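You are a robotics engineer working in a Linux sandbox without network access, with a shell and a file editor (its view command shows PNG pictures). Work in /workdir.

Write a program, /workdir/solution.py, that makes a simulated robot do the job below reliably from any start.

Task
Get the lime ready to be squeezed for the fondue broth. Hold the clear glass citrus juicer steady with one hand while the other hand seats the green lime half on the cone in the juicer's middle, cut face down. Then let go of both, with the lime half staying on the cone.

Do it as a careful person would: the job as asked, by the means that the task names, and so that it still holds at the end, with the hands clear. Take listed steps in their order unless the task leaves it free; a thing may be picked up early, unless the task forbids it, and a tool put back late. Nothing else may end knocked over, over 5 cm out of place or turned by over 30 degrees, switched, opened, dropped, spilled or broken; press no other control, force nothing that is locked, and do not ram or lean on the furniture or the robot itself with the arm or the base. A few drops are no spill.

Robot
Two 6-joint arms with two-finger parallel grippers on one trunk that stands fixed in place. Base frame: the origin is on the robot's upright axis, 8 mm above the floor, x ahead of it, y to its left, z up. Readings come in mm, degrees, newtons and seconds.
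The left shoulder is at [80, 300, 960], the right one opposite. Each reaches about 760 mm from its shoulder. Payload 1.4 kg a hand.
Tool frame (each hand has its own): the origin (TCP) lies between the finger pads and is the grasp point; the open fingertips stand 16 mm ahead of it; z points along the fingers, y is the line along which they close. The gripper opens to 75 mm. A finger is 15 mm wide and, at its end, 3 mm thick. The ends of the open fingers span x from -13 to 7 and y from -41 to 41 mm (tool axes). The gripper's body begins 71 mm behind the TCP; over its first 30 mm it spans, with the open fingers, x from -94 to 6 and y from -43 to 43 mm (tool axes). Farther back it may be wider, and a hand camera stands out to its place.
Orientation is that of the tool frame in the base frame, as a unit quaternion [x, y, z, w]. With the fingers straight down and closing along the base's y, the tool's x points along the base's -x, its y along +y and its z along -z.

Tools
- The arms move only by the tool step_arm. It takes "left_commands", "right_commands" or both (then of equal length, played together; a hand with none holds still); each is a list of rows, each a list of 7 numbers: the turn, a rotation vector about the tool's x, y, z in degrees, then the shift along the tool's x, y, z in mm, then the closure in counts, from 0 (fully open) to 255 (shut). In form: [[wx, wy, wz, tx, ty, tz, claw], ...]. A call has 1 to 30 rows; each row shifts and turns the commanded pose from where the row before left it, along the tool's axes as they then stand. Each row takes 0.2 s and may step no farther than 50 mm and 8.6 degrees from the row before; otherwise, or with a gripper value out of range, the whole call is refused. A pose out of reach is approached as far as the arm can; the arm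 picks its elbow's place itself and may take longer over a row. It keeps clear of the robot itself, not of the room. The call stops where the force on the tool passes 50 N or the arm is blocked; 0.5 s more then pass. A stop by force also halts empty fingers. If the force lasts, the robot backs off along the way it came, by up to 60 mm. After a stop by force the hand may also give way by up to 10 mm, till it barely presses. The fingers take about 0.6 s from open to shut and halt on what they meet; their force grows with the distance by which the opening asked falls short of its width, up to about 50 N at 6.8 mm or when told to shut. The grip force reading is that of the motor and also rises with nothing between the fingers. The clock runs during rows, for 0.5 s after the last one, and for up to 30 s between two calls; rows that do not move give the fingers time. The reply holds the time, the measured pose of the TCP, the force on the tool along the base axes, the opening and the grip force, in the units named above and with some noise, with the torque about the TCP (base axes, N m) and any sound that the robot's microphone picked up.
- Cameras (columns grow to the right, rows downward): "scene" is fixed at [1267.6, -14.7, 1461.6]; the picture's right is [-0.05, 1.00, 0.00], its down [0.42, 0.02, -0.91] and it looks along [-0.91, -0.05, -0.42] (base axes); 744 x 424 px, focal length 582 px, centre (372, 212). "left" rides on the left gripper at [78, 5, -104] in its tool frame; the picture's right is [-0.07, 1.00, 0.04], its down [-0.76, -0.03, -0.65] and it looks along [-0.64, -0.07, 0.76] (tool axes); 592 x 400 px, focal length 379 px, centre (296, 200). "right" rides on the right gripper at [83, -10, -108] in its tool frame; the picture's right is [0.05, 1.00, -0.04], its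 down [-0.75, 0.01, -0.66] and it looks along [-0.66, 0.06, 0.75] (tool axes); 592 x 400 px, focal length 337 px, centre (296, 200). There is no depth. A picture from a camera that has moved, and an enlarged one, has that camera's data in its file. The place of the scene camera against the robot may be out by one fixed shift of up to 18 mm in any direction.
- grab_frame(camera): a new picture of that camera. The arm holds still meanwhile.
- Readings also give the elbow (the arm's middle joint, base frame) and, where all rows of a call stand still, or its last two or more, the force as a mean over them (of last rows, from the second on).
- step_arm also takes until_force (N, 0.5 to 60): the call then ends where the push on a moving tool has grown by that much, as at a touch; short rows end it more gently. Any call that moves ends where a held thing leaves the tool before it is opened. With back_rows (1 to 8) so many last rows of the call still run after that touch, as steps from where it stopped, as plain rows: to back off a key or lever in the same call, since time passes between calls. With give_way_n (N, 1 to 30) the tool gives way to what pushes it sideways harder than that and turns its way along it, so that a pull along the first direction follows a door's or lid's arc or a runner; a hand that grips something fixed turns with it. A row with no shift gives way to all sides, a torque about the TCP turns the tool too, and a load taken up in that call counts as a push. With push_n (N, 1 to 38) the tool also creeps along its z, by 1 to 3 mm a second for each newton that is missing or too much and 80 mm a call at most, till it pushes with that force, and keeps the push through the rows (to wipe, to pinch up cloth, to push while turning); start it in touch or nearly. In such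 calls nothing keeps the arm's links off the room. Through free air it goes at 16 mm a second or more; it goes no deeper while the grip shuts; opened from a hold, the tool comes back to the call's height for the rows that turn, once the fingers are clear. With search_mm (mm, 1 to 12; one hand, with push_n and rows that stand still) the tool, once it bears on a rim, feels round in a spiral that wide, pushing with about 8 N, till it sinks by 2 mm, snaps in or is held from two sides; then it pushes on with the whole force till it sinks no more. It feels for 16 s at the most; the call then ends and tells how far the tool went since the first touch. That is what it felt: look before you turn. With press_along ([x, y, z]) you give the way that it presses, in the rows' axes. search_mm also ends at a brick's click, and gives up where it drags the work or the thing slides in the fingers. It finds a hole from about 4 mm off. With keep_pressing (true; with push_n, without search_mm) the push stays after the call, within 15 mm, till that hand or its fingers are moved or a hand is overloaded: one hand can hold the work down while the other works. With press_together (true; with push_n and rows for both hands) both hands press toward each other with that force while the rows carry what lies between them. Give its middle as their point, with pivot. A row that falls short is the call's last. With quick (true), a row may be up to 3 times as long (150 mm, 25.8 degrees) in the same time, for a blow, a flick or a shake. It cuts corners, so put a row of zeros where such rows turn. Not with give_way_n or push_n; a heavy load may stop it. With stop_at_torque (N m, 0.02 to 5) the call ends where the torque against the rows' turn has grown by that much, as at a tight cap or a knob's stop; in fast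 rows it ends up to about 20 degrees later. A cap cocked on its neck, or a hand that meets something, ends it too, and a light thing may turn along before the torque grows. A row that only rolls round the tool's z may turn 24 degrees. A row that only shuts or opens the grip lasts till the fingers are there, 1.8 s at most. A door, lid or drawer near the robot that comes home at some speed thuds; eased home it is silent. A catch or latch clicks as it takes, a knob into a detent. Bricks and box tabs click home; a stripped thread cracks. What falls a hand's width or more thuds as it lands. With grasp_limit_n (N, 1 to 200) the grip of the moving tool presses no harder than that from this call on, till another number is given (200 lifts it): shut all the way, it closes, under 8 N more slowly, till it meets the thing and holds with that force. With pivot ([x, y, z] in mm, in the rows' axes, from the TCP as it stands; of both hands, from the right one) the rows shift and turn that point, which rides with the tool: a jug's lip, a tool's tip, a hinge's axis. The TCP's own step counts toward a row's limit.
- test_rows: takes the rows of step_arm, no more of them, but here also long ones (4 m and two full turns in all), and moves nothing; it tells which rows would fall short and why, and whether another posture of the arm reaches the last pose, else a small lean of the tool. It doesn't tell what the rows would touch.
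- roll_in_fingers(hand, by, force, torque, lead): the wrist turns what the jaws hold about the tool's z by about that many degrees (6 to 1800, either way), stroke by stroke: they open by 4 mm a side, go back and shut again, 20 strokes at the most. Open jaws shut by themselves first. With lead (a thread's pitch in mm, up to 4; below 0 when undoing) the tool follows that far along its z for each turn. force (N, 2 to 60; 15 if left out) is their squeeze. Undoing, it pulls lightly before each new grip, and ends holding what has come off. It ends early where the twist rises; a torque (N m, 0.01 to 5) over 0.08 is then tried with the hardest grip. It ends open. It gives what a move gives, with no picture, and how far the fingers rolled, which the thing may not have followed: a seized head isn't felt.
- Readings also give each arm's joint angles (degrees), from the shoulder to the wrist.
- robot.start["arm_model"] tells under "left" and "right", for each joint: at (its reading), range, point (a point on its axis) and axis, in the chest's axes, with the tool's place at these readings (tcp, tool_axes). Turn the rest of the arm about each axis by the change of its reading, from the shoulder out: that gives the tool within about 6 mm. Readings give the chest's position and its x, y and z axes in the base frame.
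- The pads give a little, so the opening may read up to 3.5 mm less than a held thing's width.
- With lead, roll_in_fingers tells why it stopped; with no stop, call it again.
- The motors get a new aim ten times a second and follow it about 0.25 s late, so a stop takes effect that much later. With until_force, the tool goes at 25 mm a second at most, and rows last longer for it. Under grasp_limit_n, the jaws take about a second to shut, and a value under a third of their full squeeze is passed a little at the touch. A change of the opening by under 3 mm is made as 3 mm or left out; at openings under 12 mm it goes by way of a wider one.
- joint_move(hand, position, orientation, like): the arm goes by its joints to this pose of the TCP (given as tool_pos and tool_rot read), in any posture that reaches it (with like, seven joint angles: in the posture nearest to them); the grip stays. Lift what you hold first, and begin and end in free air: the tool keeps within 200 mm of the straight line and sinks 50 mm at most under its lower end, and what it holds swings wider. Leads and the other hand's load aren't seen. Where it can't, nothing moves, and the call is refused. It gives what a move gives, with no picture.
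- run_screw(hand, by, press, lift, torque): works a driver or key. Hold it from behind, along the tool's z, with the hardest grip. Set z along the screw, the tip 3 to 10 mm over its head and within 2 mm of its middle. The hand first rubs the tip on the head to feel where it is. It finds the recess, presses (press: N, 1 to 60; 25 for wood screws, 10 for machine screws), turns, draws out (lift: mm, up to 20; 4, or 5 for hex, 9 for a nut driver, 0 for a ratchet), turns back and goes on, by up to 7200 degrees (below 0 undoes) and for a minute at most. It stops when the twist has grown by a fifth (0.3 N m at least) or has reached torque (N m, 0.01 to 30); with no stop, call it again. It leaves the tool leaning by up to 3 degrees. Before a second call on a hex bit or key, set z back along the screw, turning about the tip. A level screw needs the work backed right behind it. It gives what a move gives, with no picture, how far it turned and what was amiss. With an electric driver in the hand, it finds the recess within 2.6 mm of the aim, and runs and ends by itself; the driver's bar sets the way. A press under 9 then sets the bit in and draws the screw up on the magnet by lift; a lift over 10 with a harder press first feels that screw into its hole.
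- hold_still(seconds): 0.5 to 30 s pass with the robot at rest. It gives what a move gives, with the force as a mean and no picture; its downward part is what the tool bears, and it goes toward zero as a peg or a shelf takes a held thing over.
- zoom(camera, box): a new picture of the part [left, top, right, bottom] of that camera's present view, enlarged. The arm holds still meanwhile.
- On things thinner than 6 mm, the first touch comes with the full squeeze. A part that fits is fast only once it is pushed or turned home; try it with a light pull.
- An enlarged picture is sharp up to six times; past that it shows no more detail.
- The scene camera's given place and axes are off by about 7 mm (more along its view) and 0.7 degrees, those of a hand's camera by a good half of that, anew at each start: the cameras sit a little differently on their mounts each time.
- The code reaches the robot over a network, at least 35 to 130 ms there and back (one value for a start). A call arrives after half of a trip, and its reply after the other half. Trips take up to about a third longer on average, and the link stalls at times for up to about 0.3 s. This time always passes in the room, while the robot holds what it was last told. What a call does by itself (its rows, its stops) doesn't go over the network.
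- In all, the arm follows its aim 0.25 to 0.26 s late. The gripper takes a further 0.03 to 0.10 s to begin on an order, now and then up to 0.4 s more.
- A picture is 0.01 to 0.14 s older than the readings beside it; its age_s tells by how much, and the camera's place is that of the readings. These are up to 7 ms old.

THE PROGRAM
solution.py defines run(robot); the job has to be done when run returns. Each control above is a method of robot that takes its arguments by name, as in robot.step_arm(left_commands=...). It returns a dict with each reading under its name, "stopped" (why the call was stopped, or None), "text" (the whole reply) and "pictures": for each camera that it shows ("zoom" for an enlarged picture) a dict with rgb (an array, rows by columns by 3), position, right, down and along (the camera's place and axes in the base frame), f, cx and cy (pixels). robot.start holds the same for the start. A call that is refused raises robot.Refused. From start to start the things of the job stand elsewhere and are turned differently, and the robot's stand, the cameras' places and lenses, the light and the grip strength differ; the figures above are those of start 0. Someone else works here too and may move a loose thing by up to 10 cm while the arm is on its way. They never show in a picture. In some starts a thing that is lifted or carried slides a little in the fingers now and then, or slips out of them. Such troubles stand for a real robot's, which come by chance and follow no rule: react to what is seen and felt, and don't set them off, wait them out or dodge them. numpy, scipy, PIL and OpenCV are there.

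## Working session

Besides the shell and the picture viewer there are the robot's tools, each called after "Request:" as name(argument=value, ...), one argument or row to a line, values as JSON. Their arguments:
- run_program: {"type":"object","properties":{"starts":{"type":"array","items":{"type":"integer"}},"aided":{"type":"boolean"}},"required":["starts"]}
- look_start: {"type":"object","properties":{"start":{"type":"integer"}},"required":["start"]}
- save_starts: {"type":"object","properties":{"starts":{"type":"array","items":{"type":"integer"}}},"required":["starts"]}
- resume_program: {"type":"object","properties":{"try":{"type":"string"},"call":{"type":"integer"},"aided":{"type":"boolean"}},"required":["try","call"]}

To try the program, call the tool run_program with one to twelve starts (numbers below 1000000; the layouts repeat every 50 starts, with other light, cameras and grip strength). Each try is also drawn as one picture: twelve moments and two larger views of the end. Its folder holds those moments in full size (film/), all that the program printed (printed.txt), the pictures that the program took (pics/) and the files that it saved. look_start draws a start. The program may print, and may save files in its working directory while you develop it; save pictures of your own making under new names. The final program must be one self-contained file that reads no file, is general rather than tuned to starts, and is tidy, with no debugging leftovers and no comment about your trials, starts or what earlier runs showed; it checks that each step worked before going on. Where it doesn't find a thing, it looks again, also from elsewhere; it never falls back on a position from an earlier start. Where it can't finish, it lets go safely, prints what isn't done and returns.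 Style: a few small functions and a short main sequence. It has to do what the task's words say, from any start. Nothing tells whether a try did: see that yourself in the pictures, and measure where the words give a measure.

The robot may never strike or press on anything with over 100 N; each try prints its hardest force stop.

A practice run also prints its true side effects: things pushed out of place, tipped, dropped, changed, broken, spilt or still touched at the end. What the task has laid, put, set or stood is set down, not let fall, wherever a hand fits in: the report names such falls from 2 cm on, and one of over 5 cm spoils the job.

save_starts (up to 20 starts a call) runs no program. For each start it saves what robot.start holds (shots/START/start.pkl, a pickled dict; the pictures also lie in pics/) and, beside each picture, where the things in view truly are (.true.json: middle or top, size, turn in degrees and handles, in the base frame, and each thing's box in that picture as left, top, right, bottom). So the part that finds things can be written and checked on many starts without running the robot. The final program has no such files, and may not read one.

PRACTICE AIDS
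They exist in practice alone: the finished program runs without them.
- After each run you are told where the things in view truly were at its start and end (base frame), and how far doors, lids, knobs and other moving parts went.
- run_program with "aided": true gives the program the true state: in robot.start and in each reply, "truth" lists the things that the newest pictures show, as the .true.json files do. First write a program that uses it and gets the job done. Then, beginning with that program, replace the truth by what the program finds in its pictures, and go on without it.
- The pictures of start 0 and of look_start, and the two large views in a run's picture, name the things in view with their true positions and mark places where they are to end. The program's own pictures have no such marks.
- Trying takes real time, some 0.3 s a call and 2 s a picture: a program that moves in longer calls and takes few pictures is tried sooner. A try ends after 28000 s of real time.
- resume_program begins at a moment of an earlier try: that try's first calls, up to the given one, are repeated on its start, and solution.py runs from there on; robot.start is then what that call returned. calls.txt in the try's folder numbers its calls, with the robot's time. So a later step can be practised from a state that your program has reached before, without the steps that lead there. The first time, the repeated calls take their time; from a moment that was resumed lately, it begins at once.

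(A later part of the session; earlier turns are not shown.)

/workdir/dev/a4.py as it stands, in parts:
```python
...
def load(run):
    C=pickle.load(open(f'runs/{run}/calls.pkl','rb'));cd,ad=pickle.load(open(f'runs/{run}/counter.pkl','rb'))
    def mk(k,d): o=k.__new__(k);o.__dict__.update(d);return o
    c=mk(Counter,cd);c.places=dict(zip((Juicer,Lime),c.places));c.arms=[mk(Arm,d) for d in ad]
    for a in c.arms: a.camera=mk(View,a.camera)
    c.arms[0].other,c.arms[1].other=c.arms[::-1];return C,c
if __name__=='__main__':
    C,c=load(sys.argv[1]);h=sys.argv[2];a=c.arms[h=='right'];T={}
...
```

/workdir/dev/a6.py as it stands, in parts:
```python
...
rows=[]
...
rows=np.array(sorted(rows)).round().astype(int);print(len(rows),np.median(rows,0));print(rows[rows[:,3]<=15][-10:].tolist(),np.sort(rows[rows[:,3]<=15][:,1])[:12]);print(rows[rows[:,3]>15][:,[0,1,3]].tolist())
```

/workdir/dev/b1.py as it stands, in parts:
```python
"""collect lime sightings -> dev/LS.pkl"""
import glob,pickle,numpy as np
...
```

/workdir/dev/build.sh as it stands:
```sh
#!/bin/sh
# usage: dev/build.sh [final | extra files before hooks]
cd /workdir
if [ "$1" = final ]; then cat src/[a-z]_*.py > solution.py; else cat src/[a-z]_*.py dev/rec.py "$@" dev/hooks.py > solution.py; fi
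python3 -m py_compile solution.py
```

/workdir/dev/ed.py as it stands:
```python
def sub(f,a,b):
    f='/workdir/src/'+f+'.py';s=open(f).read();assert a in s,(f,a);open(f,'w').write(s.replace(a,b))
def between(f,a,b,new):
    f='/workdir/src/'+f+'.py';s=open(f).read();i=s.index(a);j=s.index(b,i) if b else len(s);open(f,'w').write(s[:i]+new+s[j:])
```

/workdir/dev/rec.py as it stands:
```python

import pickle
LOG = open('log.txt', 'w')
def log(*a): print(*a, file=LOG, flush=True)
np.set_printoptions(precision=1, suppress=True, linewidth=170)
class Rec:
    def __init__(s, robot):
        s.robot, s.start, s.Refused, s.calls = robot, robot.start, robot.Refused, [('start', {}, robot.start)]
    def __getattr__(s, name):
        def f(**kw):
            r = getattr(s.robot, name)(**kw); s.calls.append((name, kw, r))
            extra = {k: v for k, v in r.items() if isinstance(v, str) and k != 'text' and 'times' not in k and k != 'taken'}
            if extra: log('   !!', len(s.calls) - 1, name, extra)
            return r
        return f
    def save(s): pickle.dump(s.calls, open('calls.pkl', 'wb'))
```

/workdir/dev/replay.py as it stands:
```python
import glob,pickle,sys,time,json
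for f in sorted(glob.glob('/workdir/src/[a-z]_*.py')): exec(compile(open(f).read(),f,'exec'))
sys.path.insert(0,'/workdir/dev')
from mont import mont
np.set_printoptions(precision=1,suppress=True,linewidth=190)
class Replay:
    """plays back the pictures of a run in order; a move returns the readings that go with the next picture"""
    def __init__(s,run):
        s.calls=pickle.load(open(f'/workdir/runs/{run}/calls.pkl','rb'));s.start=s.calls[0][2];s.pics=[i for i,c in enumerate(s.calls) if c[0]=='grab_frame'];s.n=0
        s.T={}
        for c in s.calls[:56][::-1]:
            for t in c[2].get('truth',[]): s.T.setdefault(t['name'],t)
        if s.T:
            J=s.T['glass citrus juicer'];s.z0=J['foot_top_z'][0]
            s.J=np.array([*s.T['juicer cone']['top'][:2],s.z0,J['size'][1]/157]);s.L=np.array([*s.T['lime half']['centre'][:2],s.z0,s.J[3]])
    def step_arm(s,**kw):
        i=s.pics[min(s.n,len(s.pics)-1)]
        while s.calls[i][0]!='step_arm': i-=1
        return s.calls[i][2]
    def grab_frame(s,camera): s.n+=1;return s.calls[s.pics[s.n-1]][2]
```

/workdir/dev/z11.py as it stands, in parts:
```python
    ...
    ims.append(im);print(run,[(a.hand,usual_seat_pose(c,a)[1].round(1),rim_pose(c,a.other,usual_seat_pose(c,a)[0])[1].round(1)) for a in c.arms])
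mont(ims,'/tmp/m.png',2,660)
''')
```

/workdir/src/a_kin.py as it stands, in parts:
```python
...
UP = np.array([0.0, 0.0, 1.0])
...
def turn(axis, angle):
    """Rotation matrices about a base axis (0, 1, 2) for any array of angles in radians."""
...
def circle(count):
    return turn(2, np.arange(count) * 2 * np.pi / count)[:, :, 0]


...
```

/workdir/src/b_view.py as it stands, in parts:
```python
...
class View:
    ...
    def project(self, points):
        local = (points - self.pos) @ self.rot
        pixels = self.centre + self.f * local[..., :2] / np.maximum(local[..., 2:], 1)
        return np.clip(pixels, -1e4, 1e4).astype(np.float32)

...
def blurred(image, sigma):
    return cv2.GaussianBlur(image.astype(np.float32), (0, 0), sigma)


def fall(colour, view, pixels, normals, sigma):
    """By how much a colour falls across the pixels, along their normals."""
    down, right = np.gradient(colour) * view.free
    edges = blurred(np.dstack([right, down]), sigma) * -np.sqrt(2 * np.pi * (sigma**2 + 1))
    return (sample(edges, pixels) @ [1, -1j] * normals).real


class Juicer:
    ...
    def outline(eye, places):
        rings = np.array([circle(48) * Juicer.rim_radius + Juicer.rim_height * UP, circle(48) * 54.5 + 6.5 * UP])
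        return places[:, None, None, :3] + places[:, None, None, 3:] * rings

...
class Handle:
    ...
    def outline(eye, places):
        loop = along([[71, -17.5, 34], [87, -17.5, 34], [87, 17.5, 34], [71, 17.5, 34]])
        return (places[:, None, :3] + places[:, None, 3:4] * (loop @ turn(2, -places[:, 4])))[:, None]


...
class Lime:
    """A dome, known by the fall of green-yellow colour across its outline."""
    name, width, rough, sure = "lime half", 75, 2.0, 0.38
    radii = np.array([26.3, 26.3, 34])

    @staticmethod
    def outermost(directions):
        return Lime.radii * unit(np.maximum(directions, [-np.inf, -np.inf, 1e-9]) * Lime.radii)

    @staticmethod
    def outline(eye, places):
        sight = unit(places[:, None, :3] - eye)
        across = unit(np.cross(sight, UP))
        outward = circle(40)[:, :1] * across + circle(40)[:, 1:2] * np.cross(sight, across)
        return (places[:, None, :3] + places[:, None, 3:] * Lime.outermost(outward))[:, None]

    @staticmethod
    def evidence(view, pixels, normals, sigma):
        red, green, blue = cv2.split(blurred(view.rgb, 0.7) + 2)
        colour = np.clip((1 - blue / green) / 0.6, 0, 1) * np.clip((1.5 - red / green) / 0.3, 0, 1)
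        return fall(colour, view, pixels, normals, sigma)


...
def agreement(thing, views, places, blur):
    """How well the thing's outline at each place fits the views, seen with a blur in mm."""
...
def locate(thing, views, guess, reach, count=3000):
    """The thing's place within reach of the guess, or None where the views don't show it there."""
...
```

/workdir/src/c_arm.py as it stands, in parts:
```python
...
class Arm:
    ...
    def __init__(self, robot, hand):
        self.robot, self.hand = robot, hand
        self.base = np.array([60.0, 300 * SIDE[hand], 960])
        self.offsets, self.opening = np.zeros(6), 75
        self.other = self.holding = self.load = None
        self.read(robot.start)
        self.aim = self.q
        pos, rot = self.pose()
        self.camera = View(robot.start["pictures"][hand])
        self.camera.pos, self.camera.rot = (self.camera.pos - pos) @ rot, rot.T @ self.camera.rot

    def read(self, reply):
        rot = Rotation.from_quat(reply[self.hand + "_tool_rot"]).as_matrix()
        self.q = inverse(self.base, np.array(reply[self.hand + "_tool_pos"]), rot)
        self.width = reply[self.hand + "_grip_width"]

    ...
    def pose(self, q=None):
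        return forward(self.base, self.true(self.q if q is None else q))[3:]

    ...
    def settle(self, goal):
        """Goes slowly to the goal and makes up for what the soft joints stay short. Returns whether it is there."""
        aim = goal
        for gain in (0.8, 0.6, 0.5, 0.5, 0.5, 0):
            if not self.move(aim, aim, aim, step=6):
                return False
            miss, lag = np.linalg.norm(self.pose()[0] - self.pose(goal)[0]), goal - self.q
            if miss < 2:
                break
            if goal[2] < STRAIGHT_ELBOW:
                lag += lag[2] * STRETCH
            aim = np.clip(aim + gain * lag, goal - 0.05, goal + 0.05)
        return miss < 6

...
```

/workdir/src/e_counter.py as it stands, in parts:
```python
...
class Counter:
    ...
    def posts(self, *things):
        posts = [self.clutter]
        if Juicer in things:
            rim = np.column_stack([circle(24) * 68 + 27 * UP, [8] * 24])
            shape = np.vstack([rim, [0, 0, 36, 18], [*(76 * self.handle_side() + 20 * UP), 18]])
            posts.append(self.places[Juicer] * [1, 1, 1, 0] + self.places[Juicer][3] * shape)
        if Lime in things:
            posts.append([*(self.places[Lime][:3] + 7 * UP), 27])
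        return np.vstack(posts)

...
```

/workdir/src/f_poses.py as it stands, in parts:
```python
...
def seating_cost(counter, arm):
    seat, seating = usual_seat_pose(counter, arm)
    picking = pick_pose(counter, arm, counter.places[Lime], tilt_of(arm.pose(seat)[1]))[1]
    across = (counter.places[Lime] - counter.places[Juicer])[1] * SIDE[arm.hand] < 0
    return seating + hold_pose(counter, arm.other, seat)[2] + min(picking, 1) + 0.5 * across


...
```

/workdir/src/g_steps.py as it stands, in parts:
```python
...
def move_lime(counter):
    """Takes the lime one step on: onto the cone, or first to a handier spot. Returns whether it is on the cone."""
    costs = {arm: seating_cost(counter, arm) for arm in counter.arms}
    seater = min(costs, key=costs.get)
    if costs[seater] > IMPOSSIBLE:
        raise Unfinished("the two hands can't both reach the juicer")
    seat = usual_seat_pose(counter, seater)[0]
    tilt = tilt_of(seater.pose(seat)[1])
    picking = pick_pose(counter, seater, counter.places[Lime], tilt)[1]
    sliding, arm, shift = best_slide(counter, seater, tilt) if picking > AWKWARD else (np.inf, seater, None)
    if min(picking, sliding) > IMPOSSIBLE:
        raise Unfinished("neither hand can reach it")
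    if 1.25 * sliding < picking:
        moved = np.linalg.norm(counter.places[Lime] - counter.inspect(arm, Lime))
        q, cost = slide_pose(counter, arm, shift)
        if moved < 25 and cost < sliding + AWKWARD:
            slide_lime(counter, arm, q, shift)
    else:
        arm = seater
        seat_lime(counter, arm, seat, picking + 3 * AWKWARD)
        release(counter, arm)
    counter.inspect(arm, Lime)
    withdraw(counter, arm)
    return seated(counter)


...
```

```bash
cd /workdir && cat > dev/b2.py <<'E'
import pickle,sys,glob,json
exec(''.join(open(f).read() for f in sorted(glob.glob('/workdir/src/[a-z]_*.py'))))
np.set_printoptions(precision=2,suppress=True,linewidth=170)
def mk(k,d): o=k.__new__(k);o.__dict__.update(d);return o
if __name__=='__main__':
    O=pickle.load(open('dev/LS.pkl','rb'));rows=[]
    for run,n,V,guess,reach,r,t,tilt in O:
        if r is not None and tilt<20 and len(V)<=2:
            for v in V:
                v=mk(View,v);rows.append((agreement(Lime,[v],r[None],2)[0],run,n,v,r))
    rows.sort(key=lambda x:x[0]);print(np.percentile([x[0] for x in rows],[1,5,10,25,50]))
    T=[];seen=set()
    for s,run,n,v,r in rows:
        if (run,n//30) in seen: continue
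        seen.add((run,n//30))
        red, green, blue = cv2.split(blurred(v.rgb, 0.7) + 2)
        colour = np.clip((1 - blue / green) / 0.6, 0, 1) * np.clip((1.5 - red / green) / 0.3, 0, 1)
        p=v.project(Lime.outline(v.pos,r[None]))[0,0];c=p.mean(0);h=np.ptp(p,axis=0).max()*.8
        im=np.dstack([colour*255]*3).astype(np.uint8);im[v.free==0]//=2
        for x in p: cv2.circle(im,x.astype(int),1,(255,0,0),-1)
        t=np.vstack([cv2.resize(cv2.getRectSubPix(i,(int(2*h),)*2,c.tolist()),(150,150)) for i in(v.rgb,im)])
        cv2.putText(t,f'{run[:4]}{run[9:]} {n} {s:.2f}',(2,12),0,.4,(255,255,0));T.append(t)
        if len(T)==20: break
    cv2.imwrite('/tmp/m.png',np.vstack([np.hstack(T[:10]),np.hstack(T[10:])])[...,::-1])
E
OMP_NUM_THREADS=1 python3 dev/b2.py
```

```text
[-0.    0.    0.    0.62  0.74]Traceback (most recent call last):
  File "/workdir/dev/b2.py", line 21, in <module>
    t=np.vstack([cv2.resize(cv2.getRectSubPix(i,(int(2*h),)*2,c.tolist()),(150,150)) for i in(v.rgb,im)])
                 ~~~~~~~~~~^^^^^^^^^^^^^^^^^^^^^^^^^^^^^^^^^^^^^^^^^^^^^^^^^^^^^^^^^
cv2.error: OpenCV(4.12.0) /io/opencv/modules/imgproc/src/resize.cpp:4208: error: (-215:Assertion failed) !ssize.empty() in function 'resize'
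```

View /tmp/m.png

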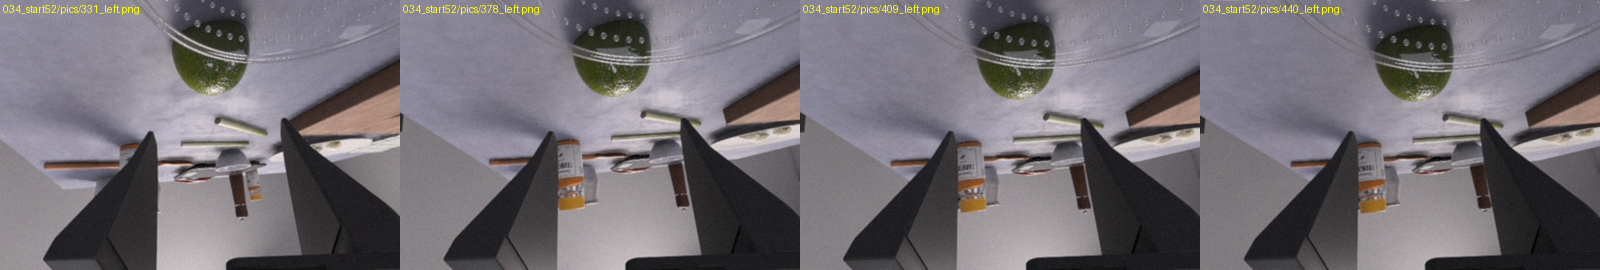

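```bash
cd /workdir && python3 - <<'E'
import pickle,numpy as np
O=pickle.load(open('dev/LS.pkl','rb'));O=[o for o in O if o[4][0] not in(10,25)]
for o in O:
    for v in o[2]: v.pop('grey',0)
pickle.dump(O,open('dev/LS.pkl','wb'))
E
OMP_NUM_THREADS=1 python3 dev/b2.py
```

```text
[0.   0.   0.   0.63 0.74]Traceback (most recent call last):
  File "/workdir/dev/b2.py", line 21, in <module>
    t=np.vstack([cv2.resize(cv2.getRectSubPix(i,(int(2*h),)*2,c.tolist()),(150,150)) for i in(v.rgb,im)])
                 ~~~~~~~~~~^^^^^^^^^^^^^^^^^^^^^^^^^^^^^^^^^^^^^^^^^^^^^^^^^^^^^^^^^
cv2.error: OpenCV(4.12.0) /io/opencv/modules/imgproc/src/resize.cpp:4208: error: (-215:Assertion failed) !ssize.empty() in function 'resize'
```

View /tmp/m.png

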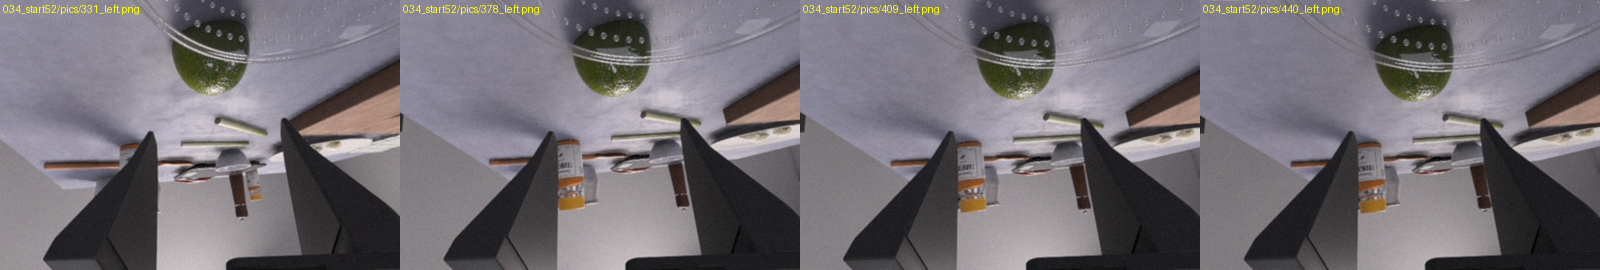

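```bash
cd /workdir && sed -i 's/if r is not None and tilt<20 and len(V)<=2:/if r is not None and tilt<20 and len(V)<=2 and abs(r-t).max()<12:/' dev/b2.py && OMP_NUM_THREADS=1 python3 dev/b2.py
```

```text
[0.36 0.54 0.59 0.67 0.76]
```

View /tmp/m.png

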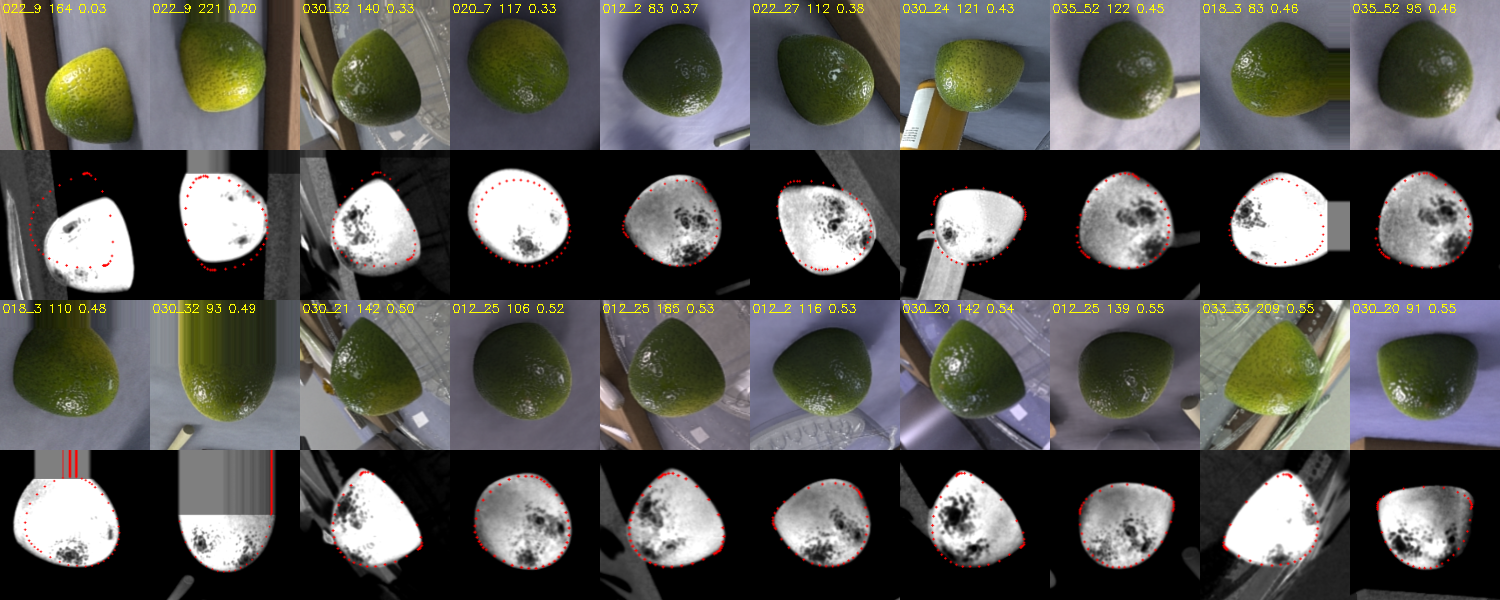

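```bash
cd /workdir && cat > dev/b3.py <<'E'
exec(open('dev/b2.py').read().split("if __name")[0])
O=pickle.load(open('dev/LS.pkl','rb'))
def variant(b0,bs,r0,rs):
    def ev(view, pixels, normals, sigma):
        red, green, blue = cv2.split(blurred(view.rgb, 0.7) + 2)
        return fall(np.clip((b0 - blue / green) / bs, 0, 1) * np.clip((r0 - red / green) / rs, 0, 1), view, pixels, normals, sigma)
    Lime.evidence=staticmethod(ev)
Lime.sure=-9;ag=agreement;hole=None
def agreement(thing,views,places,blur):
    s=ag(thing,views,places,blur)
    return s if hole is None else np.where(np.linalg.norm(places[:,:2]-hole[:2],axis=1)<60,-1,s)
for par in eval(sys.argv[1]):
    variant(*par);S={k:[] for k in 'p1 p2 e2 a1 a2 pw aw'.split()}
    for i,(run,n,V,guess,reach,r,t,tilt) in enumerate(O):
        V=[mk(View,v) for v in V]
        if tilt>20 or int(run[:3])<12: continue
        if len(V)<=2 and reach[0]<100:
            if r is not None and abs(r-t).max()<12:
                if int(run[:3])<29 and run[9:] not in('2','25'): continue
                p=locate(Lime,V,np.r_[t[:3],guess[3]],np.array([12,12,8,0.]),1000);S[f'p{len(V)}'].append(ag(Lime,V,p[None],2)[0])
                if len(V)==2 and int(run[:3])>=29: S['e2'].append(np.hypot(*(p-t)[:2]))
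                if len(V)==1:
                    p=locate(Lime,V,t+np.r_[60*turn(2,i)[:,0],0],reach,1000);S['a1'].append(ag(Lime,V,p[None],2)[0])
            elif r is None and (abs(guess-t)-reach)[:2].max()>12:
                p=locate(Lime,V,guess,reach,5000);S[f'a{len(V)}'].append(ag(Lime,V,p[None],2)[0])
        elif len(V)>2 and (i%2 or run[9:] in('2','25','52')):
            V=V[::1+len(V)//6];p=locate(Lime,V,t,np.array([15,15,10,0.]),1000);S['pw'].append(ag(Lime,V,p[None],2)[0]);hole=t;p=locate(Lime,V,guess,reach,15000);hole=None;S['aw'].append(ag(Lime,V,p[None],2)[0])
    print(par);[print('  ',k,len(v),np.sort(v)[:7] if k[0]=='p' else np.sort(v)[-7:],'med %.2f'%np.median(v),flush=True) for k,v in S.items()]
E
export OMP_NUM_THREADS=1; python3 dev/b3.py "[(1,.6,1.5,.3),(1,.4,1.4,.25)]" > /tmp/1 & python3 dev/b3.py "[(1.05,.45,1.4,.25),(1,.3,1.35,.2)]" > /tmp/2; wait; cat /tmp/1 /tmp/2
```

```text
(1, 0.6, 1.5, 0.3)
   p1 45 [0.47 0.49 0.55 0.65 0.65 0.66 0.67] med 0.78
   p2 65 [0.45 0.48 0.5  0.51 0.52 0.52 0.53] med 0.70
   e2 57 [6.33 6.8  6.9  6.9  7.86 8.51 9.24] med 2.51
   a1 49 [0.12 0.12 0.14 0.2  0.23 0.29 0.36] med 0.01
   a2 18 [0.05 0.06 0.07 0.07 0.09 0.19 0.23] med 0.02
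   pw 42 [0.25 0.45 0.54 0.57 0.58 0.65 0.65] med 0.81
   aw 42 [0.34 0.35 0.39 0.39 0.39 0.42 0.47] med 0.19
(1, 0.4, 1.4, 0.25)
   p1 45 [0.58 0.63 0.67 0.69 0.72 0.79 0.82] med 0.90
   p2 65 [0.53 0.56 0.58 0.61 0.61 0.63 0.64] med 0.76
   e2 57 [6.01 6.14 6.88 7.02 7.39 7.57 8.61] med 2.57
   a1 49 [0.13 0.15 0.17 0.23 0.25 0.3  0.4 ] med 0.02
   a2 18 [0.06 0.08 0.08 0.1  0.1  0.2  0.27] med 0.03
   pw 42 [0.25 0.61 0.65 0.65 0.74 0.75 0.83] med 0.94
   aw 42 [0.39 0.4  0.41 0.41 0.46 0.5  0.51] med 0.22
(1.05, 0.45, 1.4, 0.25)
   p1 45 [0.58 0.61 0.65 0.68 0.71 0.77 0.8 ] med 0.89
   p2 65 [0.49 0.5  0.53 0.57 0.61 0.61 0.63] med 0.74
   e2 57 [5.95 6.67 6.86 7.01 7.34 7.57 8.33] med 2.55
   a1 49 [0.12 0.14 0.19 0.22 0.24 0.26 0.39] med 0.02
   a2 18 [0.06 0.08 0.08 0.1  0.1  0.2  0.27] med 0.04
   pw 42 [0.25 0.59 0.63 0.64 0.71 0.75 0.77] med 0.92
   aw 42 [0.36 0.4  0.42 0.42 0.44 0.49 0.53] med 0.21
(1, 0.3, 1.35, 0.2)
   p1 45 [0.57 0.62 0.72 0.77 0.77 0.8  0.85] med 0.93
   p2 65 [0.51 0.52 0.57 0.6  0.62 0.65 0.66] med 0.78
   e2 57 [5.07 5.92 6.77 7.12 7.14 7.23 8.32] med 2.61
   a1 49 [0.15 0.15 0.18 0.23 0.25 0.28 0.4 ] med 0.02
   a2 18 [0.07 0.08 0.1  0.1  0.11 0.2  0.29] med 0.04
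   pw 42 [0.24 0.67 0.67 0.67 0.73 0.8  0.8 ] med 0.99
   aw 42 [0.39 0.41 0.41 0.43 0.52 0.56 0.59] med 0.25
```

```bash
cd /workdir && grep -A3 "Lime 4 reach 270.0 None" runs/*/log.txt | cut -c6-150; grep -h "Lime 4 reach 270.0 0" runs/*/log.txt | awk '{print $7}' | sort | tr '\n' ' '; grep -h "Lime 12 reach 270.0 0" runs/*/log.txt | awk '{print $7}' | sort | tr '\n' ' '; python3 dev/sum.py 033
```

```text
010_start0/log.txt:82 locate Lime 4 reach 270.0 None
010_start0/log.txt-83 locate Lime 1 reach 270.0 0.80 [ 611.8 -117.6  966.9   97.6] err [ 30.8 -10.6   7.9  -2.2]
010_start0/log.txt-87 locate Lime 2 reach 22.0 None
010_start0/log.txt:95 locate Lime 4 reach 270.0 None
010_start0/log.txt-96 locate Lime 1 reach 270.0 0.80 [ 620.1 -116.2  973.3   96.2] err [39.1 -9.2 14.3 -3.6]
010_start0/log.txt-100 locate Lime 2 reach 22.0 None
010_start0/log.txt:108 locate Lime 4 reach 270.0 None
010_start0/log.txt-109 locate Lime 1 reach 270.0 0.81 [ 608.1 -117.9  964.2   98. ] err [ 27.1 -10.9   5.2  -1.8]
010_start0/log.txt-110 before open right w 6.3 aim-pose [-0.5 -0.9  1.1] L-J [ -12. -215.    3.] tiltL 0 J [593. 108. 956.] 3
010_start0/log.txt-111 grip right w 56.0 tcp-L [ 33.2 165.8  22.8] L-J [   1. -246.    0.] tiltL 0 J [580. 139. 959.] 0

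030_start9/log.txt:322 locate Lime 4 reach 270.0 None
030_start9/log.txt-323 locate Lime 1 reach 270.0 0.50 [660.1 -76.3 963.   97.8] err [  2.1 -40.3 -10.   -2. ]
030_start9/log.txt-329 locate Lime 2 reach 40.0 None
030_start9/log.txt:341 locate Lime 4 reach 270.0 None
030_start9/log.txt-342 locate Lime 1 reach 270.0 0.49 [659.9 -74.8 963.8  97.8] err [  1.9 -38.8  -9.2  -2. ]
030_start9/log.txt-348 locate Lime 2 reach 40.0 None
030_start9/log.txt:360 locate Lime 4 reach 270.0 None
030_start9/log.txt-361 locate Lime 1 reach 270.0 0.50 [660.2 -76.5 963.   97.8] err [  2.2 -40.5 -10.   -2. ]
0.41 0.42 0.45 0.51 0.51 0.51 0.55 0.56 0.57 0.57 0.57 0.58 0.60 0.60 0.61 0.66 0.66 0.69 0.69 0.71 0.73 0.74 0.75 0.79 0.79 0.81 0.81 0.82 0.84 0.87 0.95 0.51 0.54 0.67 0.70 0.71 0.71 0.71 0.74 0.74 0.77 0.77 0.77 0.78 0.78 0.78 0.80 0.80 0.80 0.80 0.82 0.82 0.82 0.82 0.83 0.84 0.84 0.84 0.85 0.85 0.85 0.85 0.86 0.87 0.87 0.88 0.88 0.88 0.89 0.90 0.91 0.91 0.91 0.92 0.92 0.93 0.94 0.94 0.95 0.96 0.96 0.97 0.97 == 033_start19 plan right cost 1.58 [ 714.7 -104.8] by [-90 90]; 
  SLIDE@94 right tilt 62 slope 62 q4 5 q5 86 by [-90 90] err [ 9.3 -5.5 5.3]; J2(.40) 1,8,1; 
  SHUT@129 l c0.76 t60 s0 w49.9 tcp-L 4,6,12 at -88,-102,0; H1(.35) -4,18,5; H1(.35) 4,-22,1; settle@142 2,-1,-13; over -26,22,75 t11; 
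  HOLD@144 r True o0 t72 s-72 up1 w0.0 wait -27,20,75 Jt0; H2(.20) 2,7,1; over -3,-2,60 t25; over -3,-2,47 t25; OPEN@152 l c2.43 t66 s23 -5,-8,35 Jt0; OPEN@155 w0.0 F41.4 Jt0; L2(.74) 9,4,-6
== 033_start22 plan right cost 0.46 [681.2 12.2] by [-70 30]; 
  SLIDE@91 right tilt 62 slope 62 q4 2 q5 85 by [-70 30] err [15.7 -9.5 2.5]; 
  SHUT@124 l c0.04 t48 s0 w48.9 tcp-L 3,-4,23 at 39,-187,0; H1(.35) -1,-4,5; H1(.31) -19,11,-1; settle@139 0,0,-4; 
  HOLD@141 r True o70 t66 s27 up1 w6.2 wait 1,73,64 Jt0; H2(.27) 5,4,-1; over 5,17,54 t2; settle@152 5,-1,11; over 10,15,53 t2; OPEN@154 l c0.29 t50 s0 2,-1,31 Jt0; OPEN@157 w6.5 F4.8 Jt0; L2(.61) 8,3,-2
== 033_start31 
  SHUT@104 r c0.00 t40 s0 w42.2 tcp-L 4,3,14 at 87,-171,0; !! 107 step_arm {'stopped': 'stopped in row 6 (right hand): the held t; OPEN@109 w0.6 F0.1 Jt0; 
  SHUT@149 r c0.00 t40 s0 w43.2 tcp-L 0,-1,16 at 78,-169,0; H1(.33) -2,1,0; H1(.35) -5,-8,2; 
  HOLD@164 l True o70 t54 s-20 up-2 w5.1 wait -46,-19,64 Jt0; H2(.25) -3,-1,2; over -4,0,55 t2; over -3,2,42 t2; OPEN@175 r c0.06 t42 s0 0,1,26 Jt0; OPEN@178 w5.4 F8.4 Jt0
== 033_start33 J12(.43) -3,-13,3; plan right cost 3.27 [ 661.7 -171.1] by [-90 30]; 
  SLIDE@92 right tilt 60 slope 60 q4 5 q5 90 by [-90 30] err [11.5 -5. 3.3]; plan right cost 4.17 [ 590.8 -141.6] by [-10 -10]; 
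  SLIDE@112 right tilt 62 slope -62 q4 -6 q5 -85 by [-10 -10] err [3. 9.3 2.1]; plan right cost 3.53 [ 585.7 -146.5] by [-10 10]; 
  SLIDE@132 right tilt 62 slope -62 q4 -6 q5 -85 by [-10 10] err [ 4.2 -4.9 3.9]; plan right cost 4.04 [ 583.8 -143.4] by [-10 10]; handle 40; handle 40; 
  SHUT@167 l c1.09 t60 s0 w49.9 tcp-L -2,3,16 at -175,-276,0; H1@173 None; H1(.46) -2,-11,1; settle@182 1,0,-6; 
  HOLD@184 r True o0 t82 s82 up3 w0.0 wait -14,49,134 Jt0; H1(.40) 1,-1,1; over -9,2,74 t19; over -8,1,61 t17; OPEN@191 l c9.99 t70 s14 -7,0,42 Jt0; OPEN@194 w0.0 F43.5 Jt0; handle 40
== 033_start6 plan left cost 0.50 [ 586.8 -149.8] by [-50 70]; 
  SLIDE@90 left tilt 62 slope -62 q4 -13 q5 -83 by [-50 70] err [ 1.4 -9.3 0.7]; 
  SHUT@127 l c0.01 t42 s0 w47.3 tcp-L -3,5,17 at 1,-360,0; H1(.27) 2,0,-2; H1(.39) 15,2,-2; 
  HOLD@140 r True o70 t64 s31 up-4 w7.9 wait 6,65,60 Jt3; H2(.22) 2,3,-2; over 0,0,52 t2; over 2,2,38 t2; OPEN@150 l c0.27 t44 s0 -1,0,30 Jt0; OPEN@153 w8.6 F6.7 Jt0
== 033_start9 
  SHUT@103 l c0.08 t54 s0 w49.0 tcp-L 1,4,12 at -61,-199,0; !! 106 step_arm {'stopped': 'stopped in row 12 (left hand): the held t; OPEN@108 w0.0 F35.6 Jt0; L2@121 None; plan right cost 2.22 [634.5 2.2] by [-10 -30]; 
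  SLIDE@157 right tilt 58 slope 58 q4 13 q5 83 by [-10 -30] err [ 2.1 13.9 1.9]; J2(.47) 5,-7,3; 
  SHUT@191 l c0.68 t60 s0 w49.6 tcp-L 2,5,9 at -33,-122,0; H1(.37) -5,6,0; H1(.35) 4,-19,-6; settle@204 -2,4,4; 
  HOLD@212 r True o70 t60 s26 up3 w5.9 wait -3,47,76 Jt0; H2(.30) 4,2,-6; over 5,-5,55 t8; over 2,-4,41 t8; OPEN@226 l c0.26 t58 s0 3,-3,32 Jt0; OPEN@229 w5.9 F6.6 Jt0
```

```bash
cd /workdir && python3 - <<'E'
import sys;sys.path.insert(0,'dev')
from ed import *
sub('b_view','np.clip((1 - blue / green) / 0.6, 0, 1) * np.clip((1.5 - red / green) / 0.3, 0, 1)','np.clip((1 - blue / green) / 0.38, 0, 1) * np.clip((1.4 - red / green) / 0.25, 0, 1)')
sub('b_view','"lime half", 75, 2.0, 0.38','"lime half", 75, 2.0, 0.4')
sub('c_arm','''            miss, lag = np.linalg.norm(self.pose()[0] - self.pose(goal)[0]), goal - self.q
            if miss < 2:''','''            miss, lag = self.pose()[0] - self.pose(goal)[0], goal - self.q
            if np.linalg.norm(miss) < 2:''')
sub('c_arm','return miss < 6','return np.linalg.norm(miss / [7, 7, 11]) < 1')
sub('c_arm','self.offsets, self.opening = np.zeros(6), 75','self.offsets, self.opening, self.tries = np.zeros(6), 75, 0')
sub('e_counter','''            rim = np.column_stack([circle(24) * 68 + 27 * UP, [8] * 24])
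            shape = np.vstack([rim, [0, 0, 36, 18],''','''            rim = np.column_stack([circle(24) * 68 + 27 * UP, [8] * 24])
            dish = np.column_stack([circle(10) * 42 + 15 * UP, [18] * 10])
            shape = np.vstack([rim, dish, [0, 0, 36, 18],''')
sub('f_poses','min(picking, 1) + 0.5 * across','min(picking, 1) + 0.5 * across + 0.2 * arm.tries**2')
sub('g_steps','''        arm = seater
''','''        arm, seater.tries = seater, seater.tries + 1
''')
E
dev/build.sh && OMP_NUM_THREADS=1 python3 dev/dry.py | tail -3
```

```text
The lime half sits on the cone.
cpu 41.954553736
```

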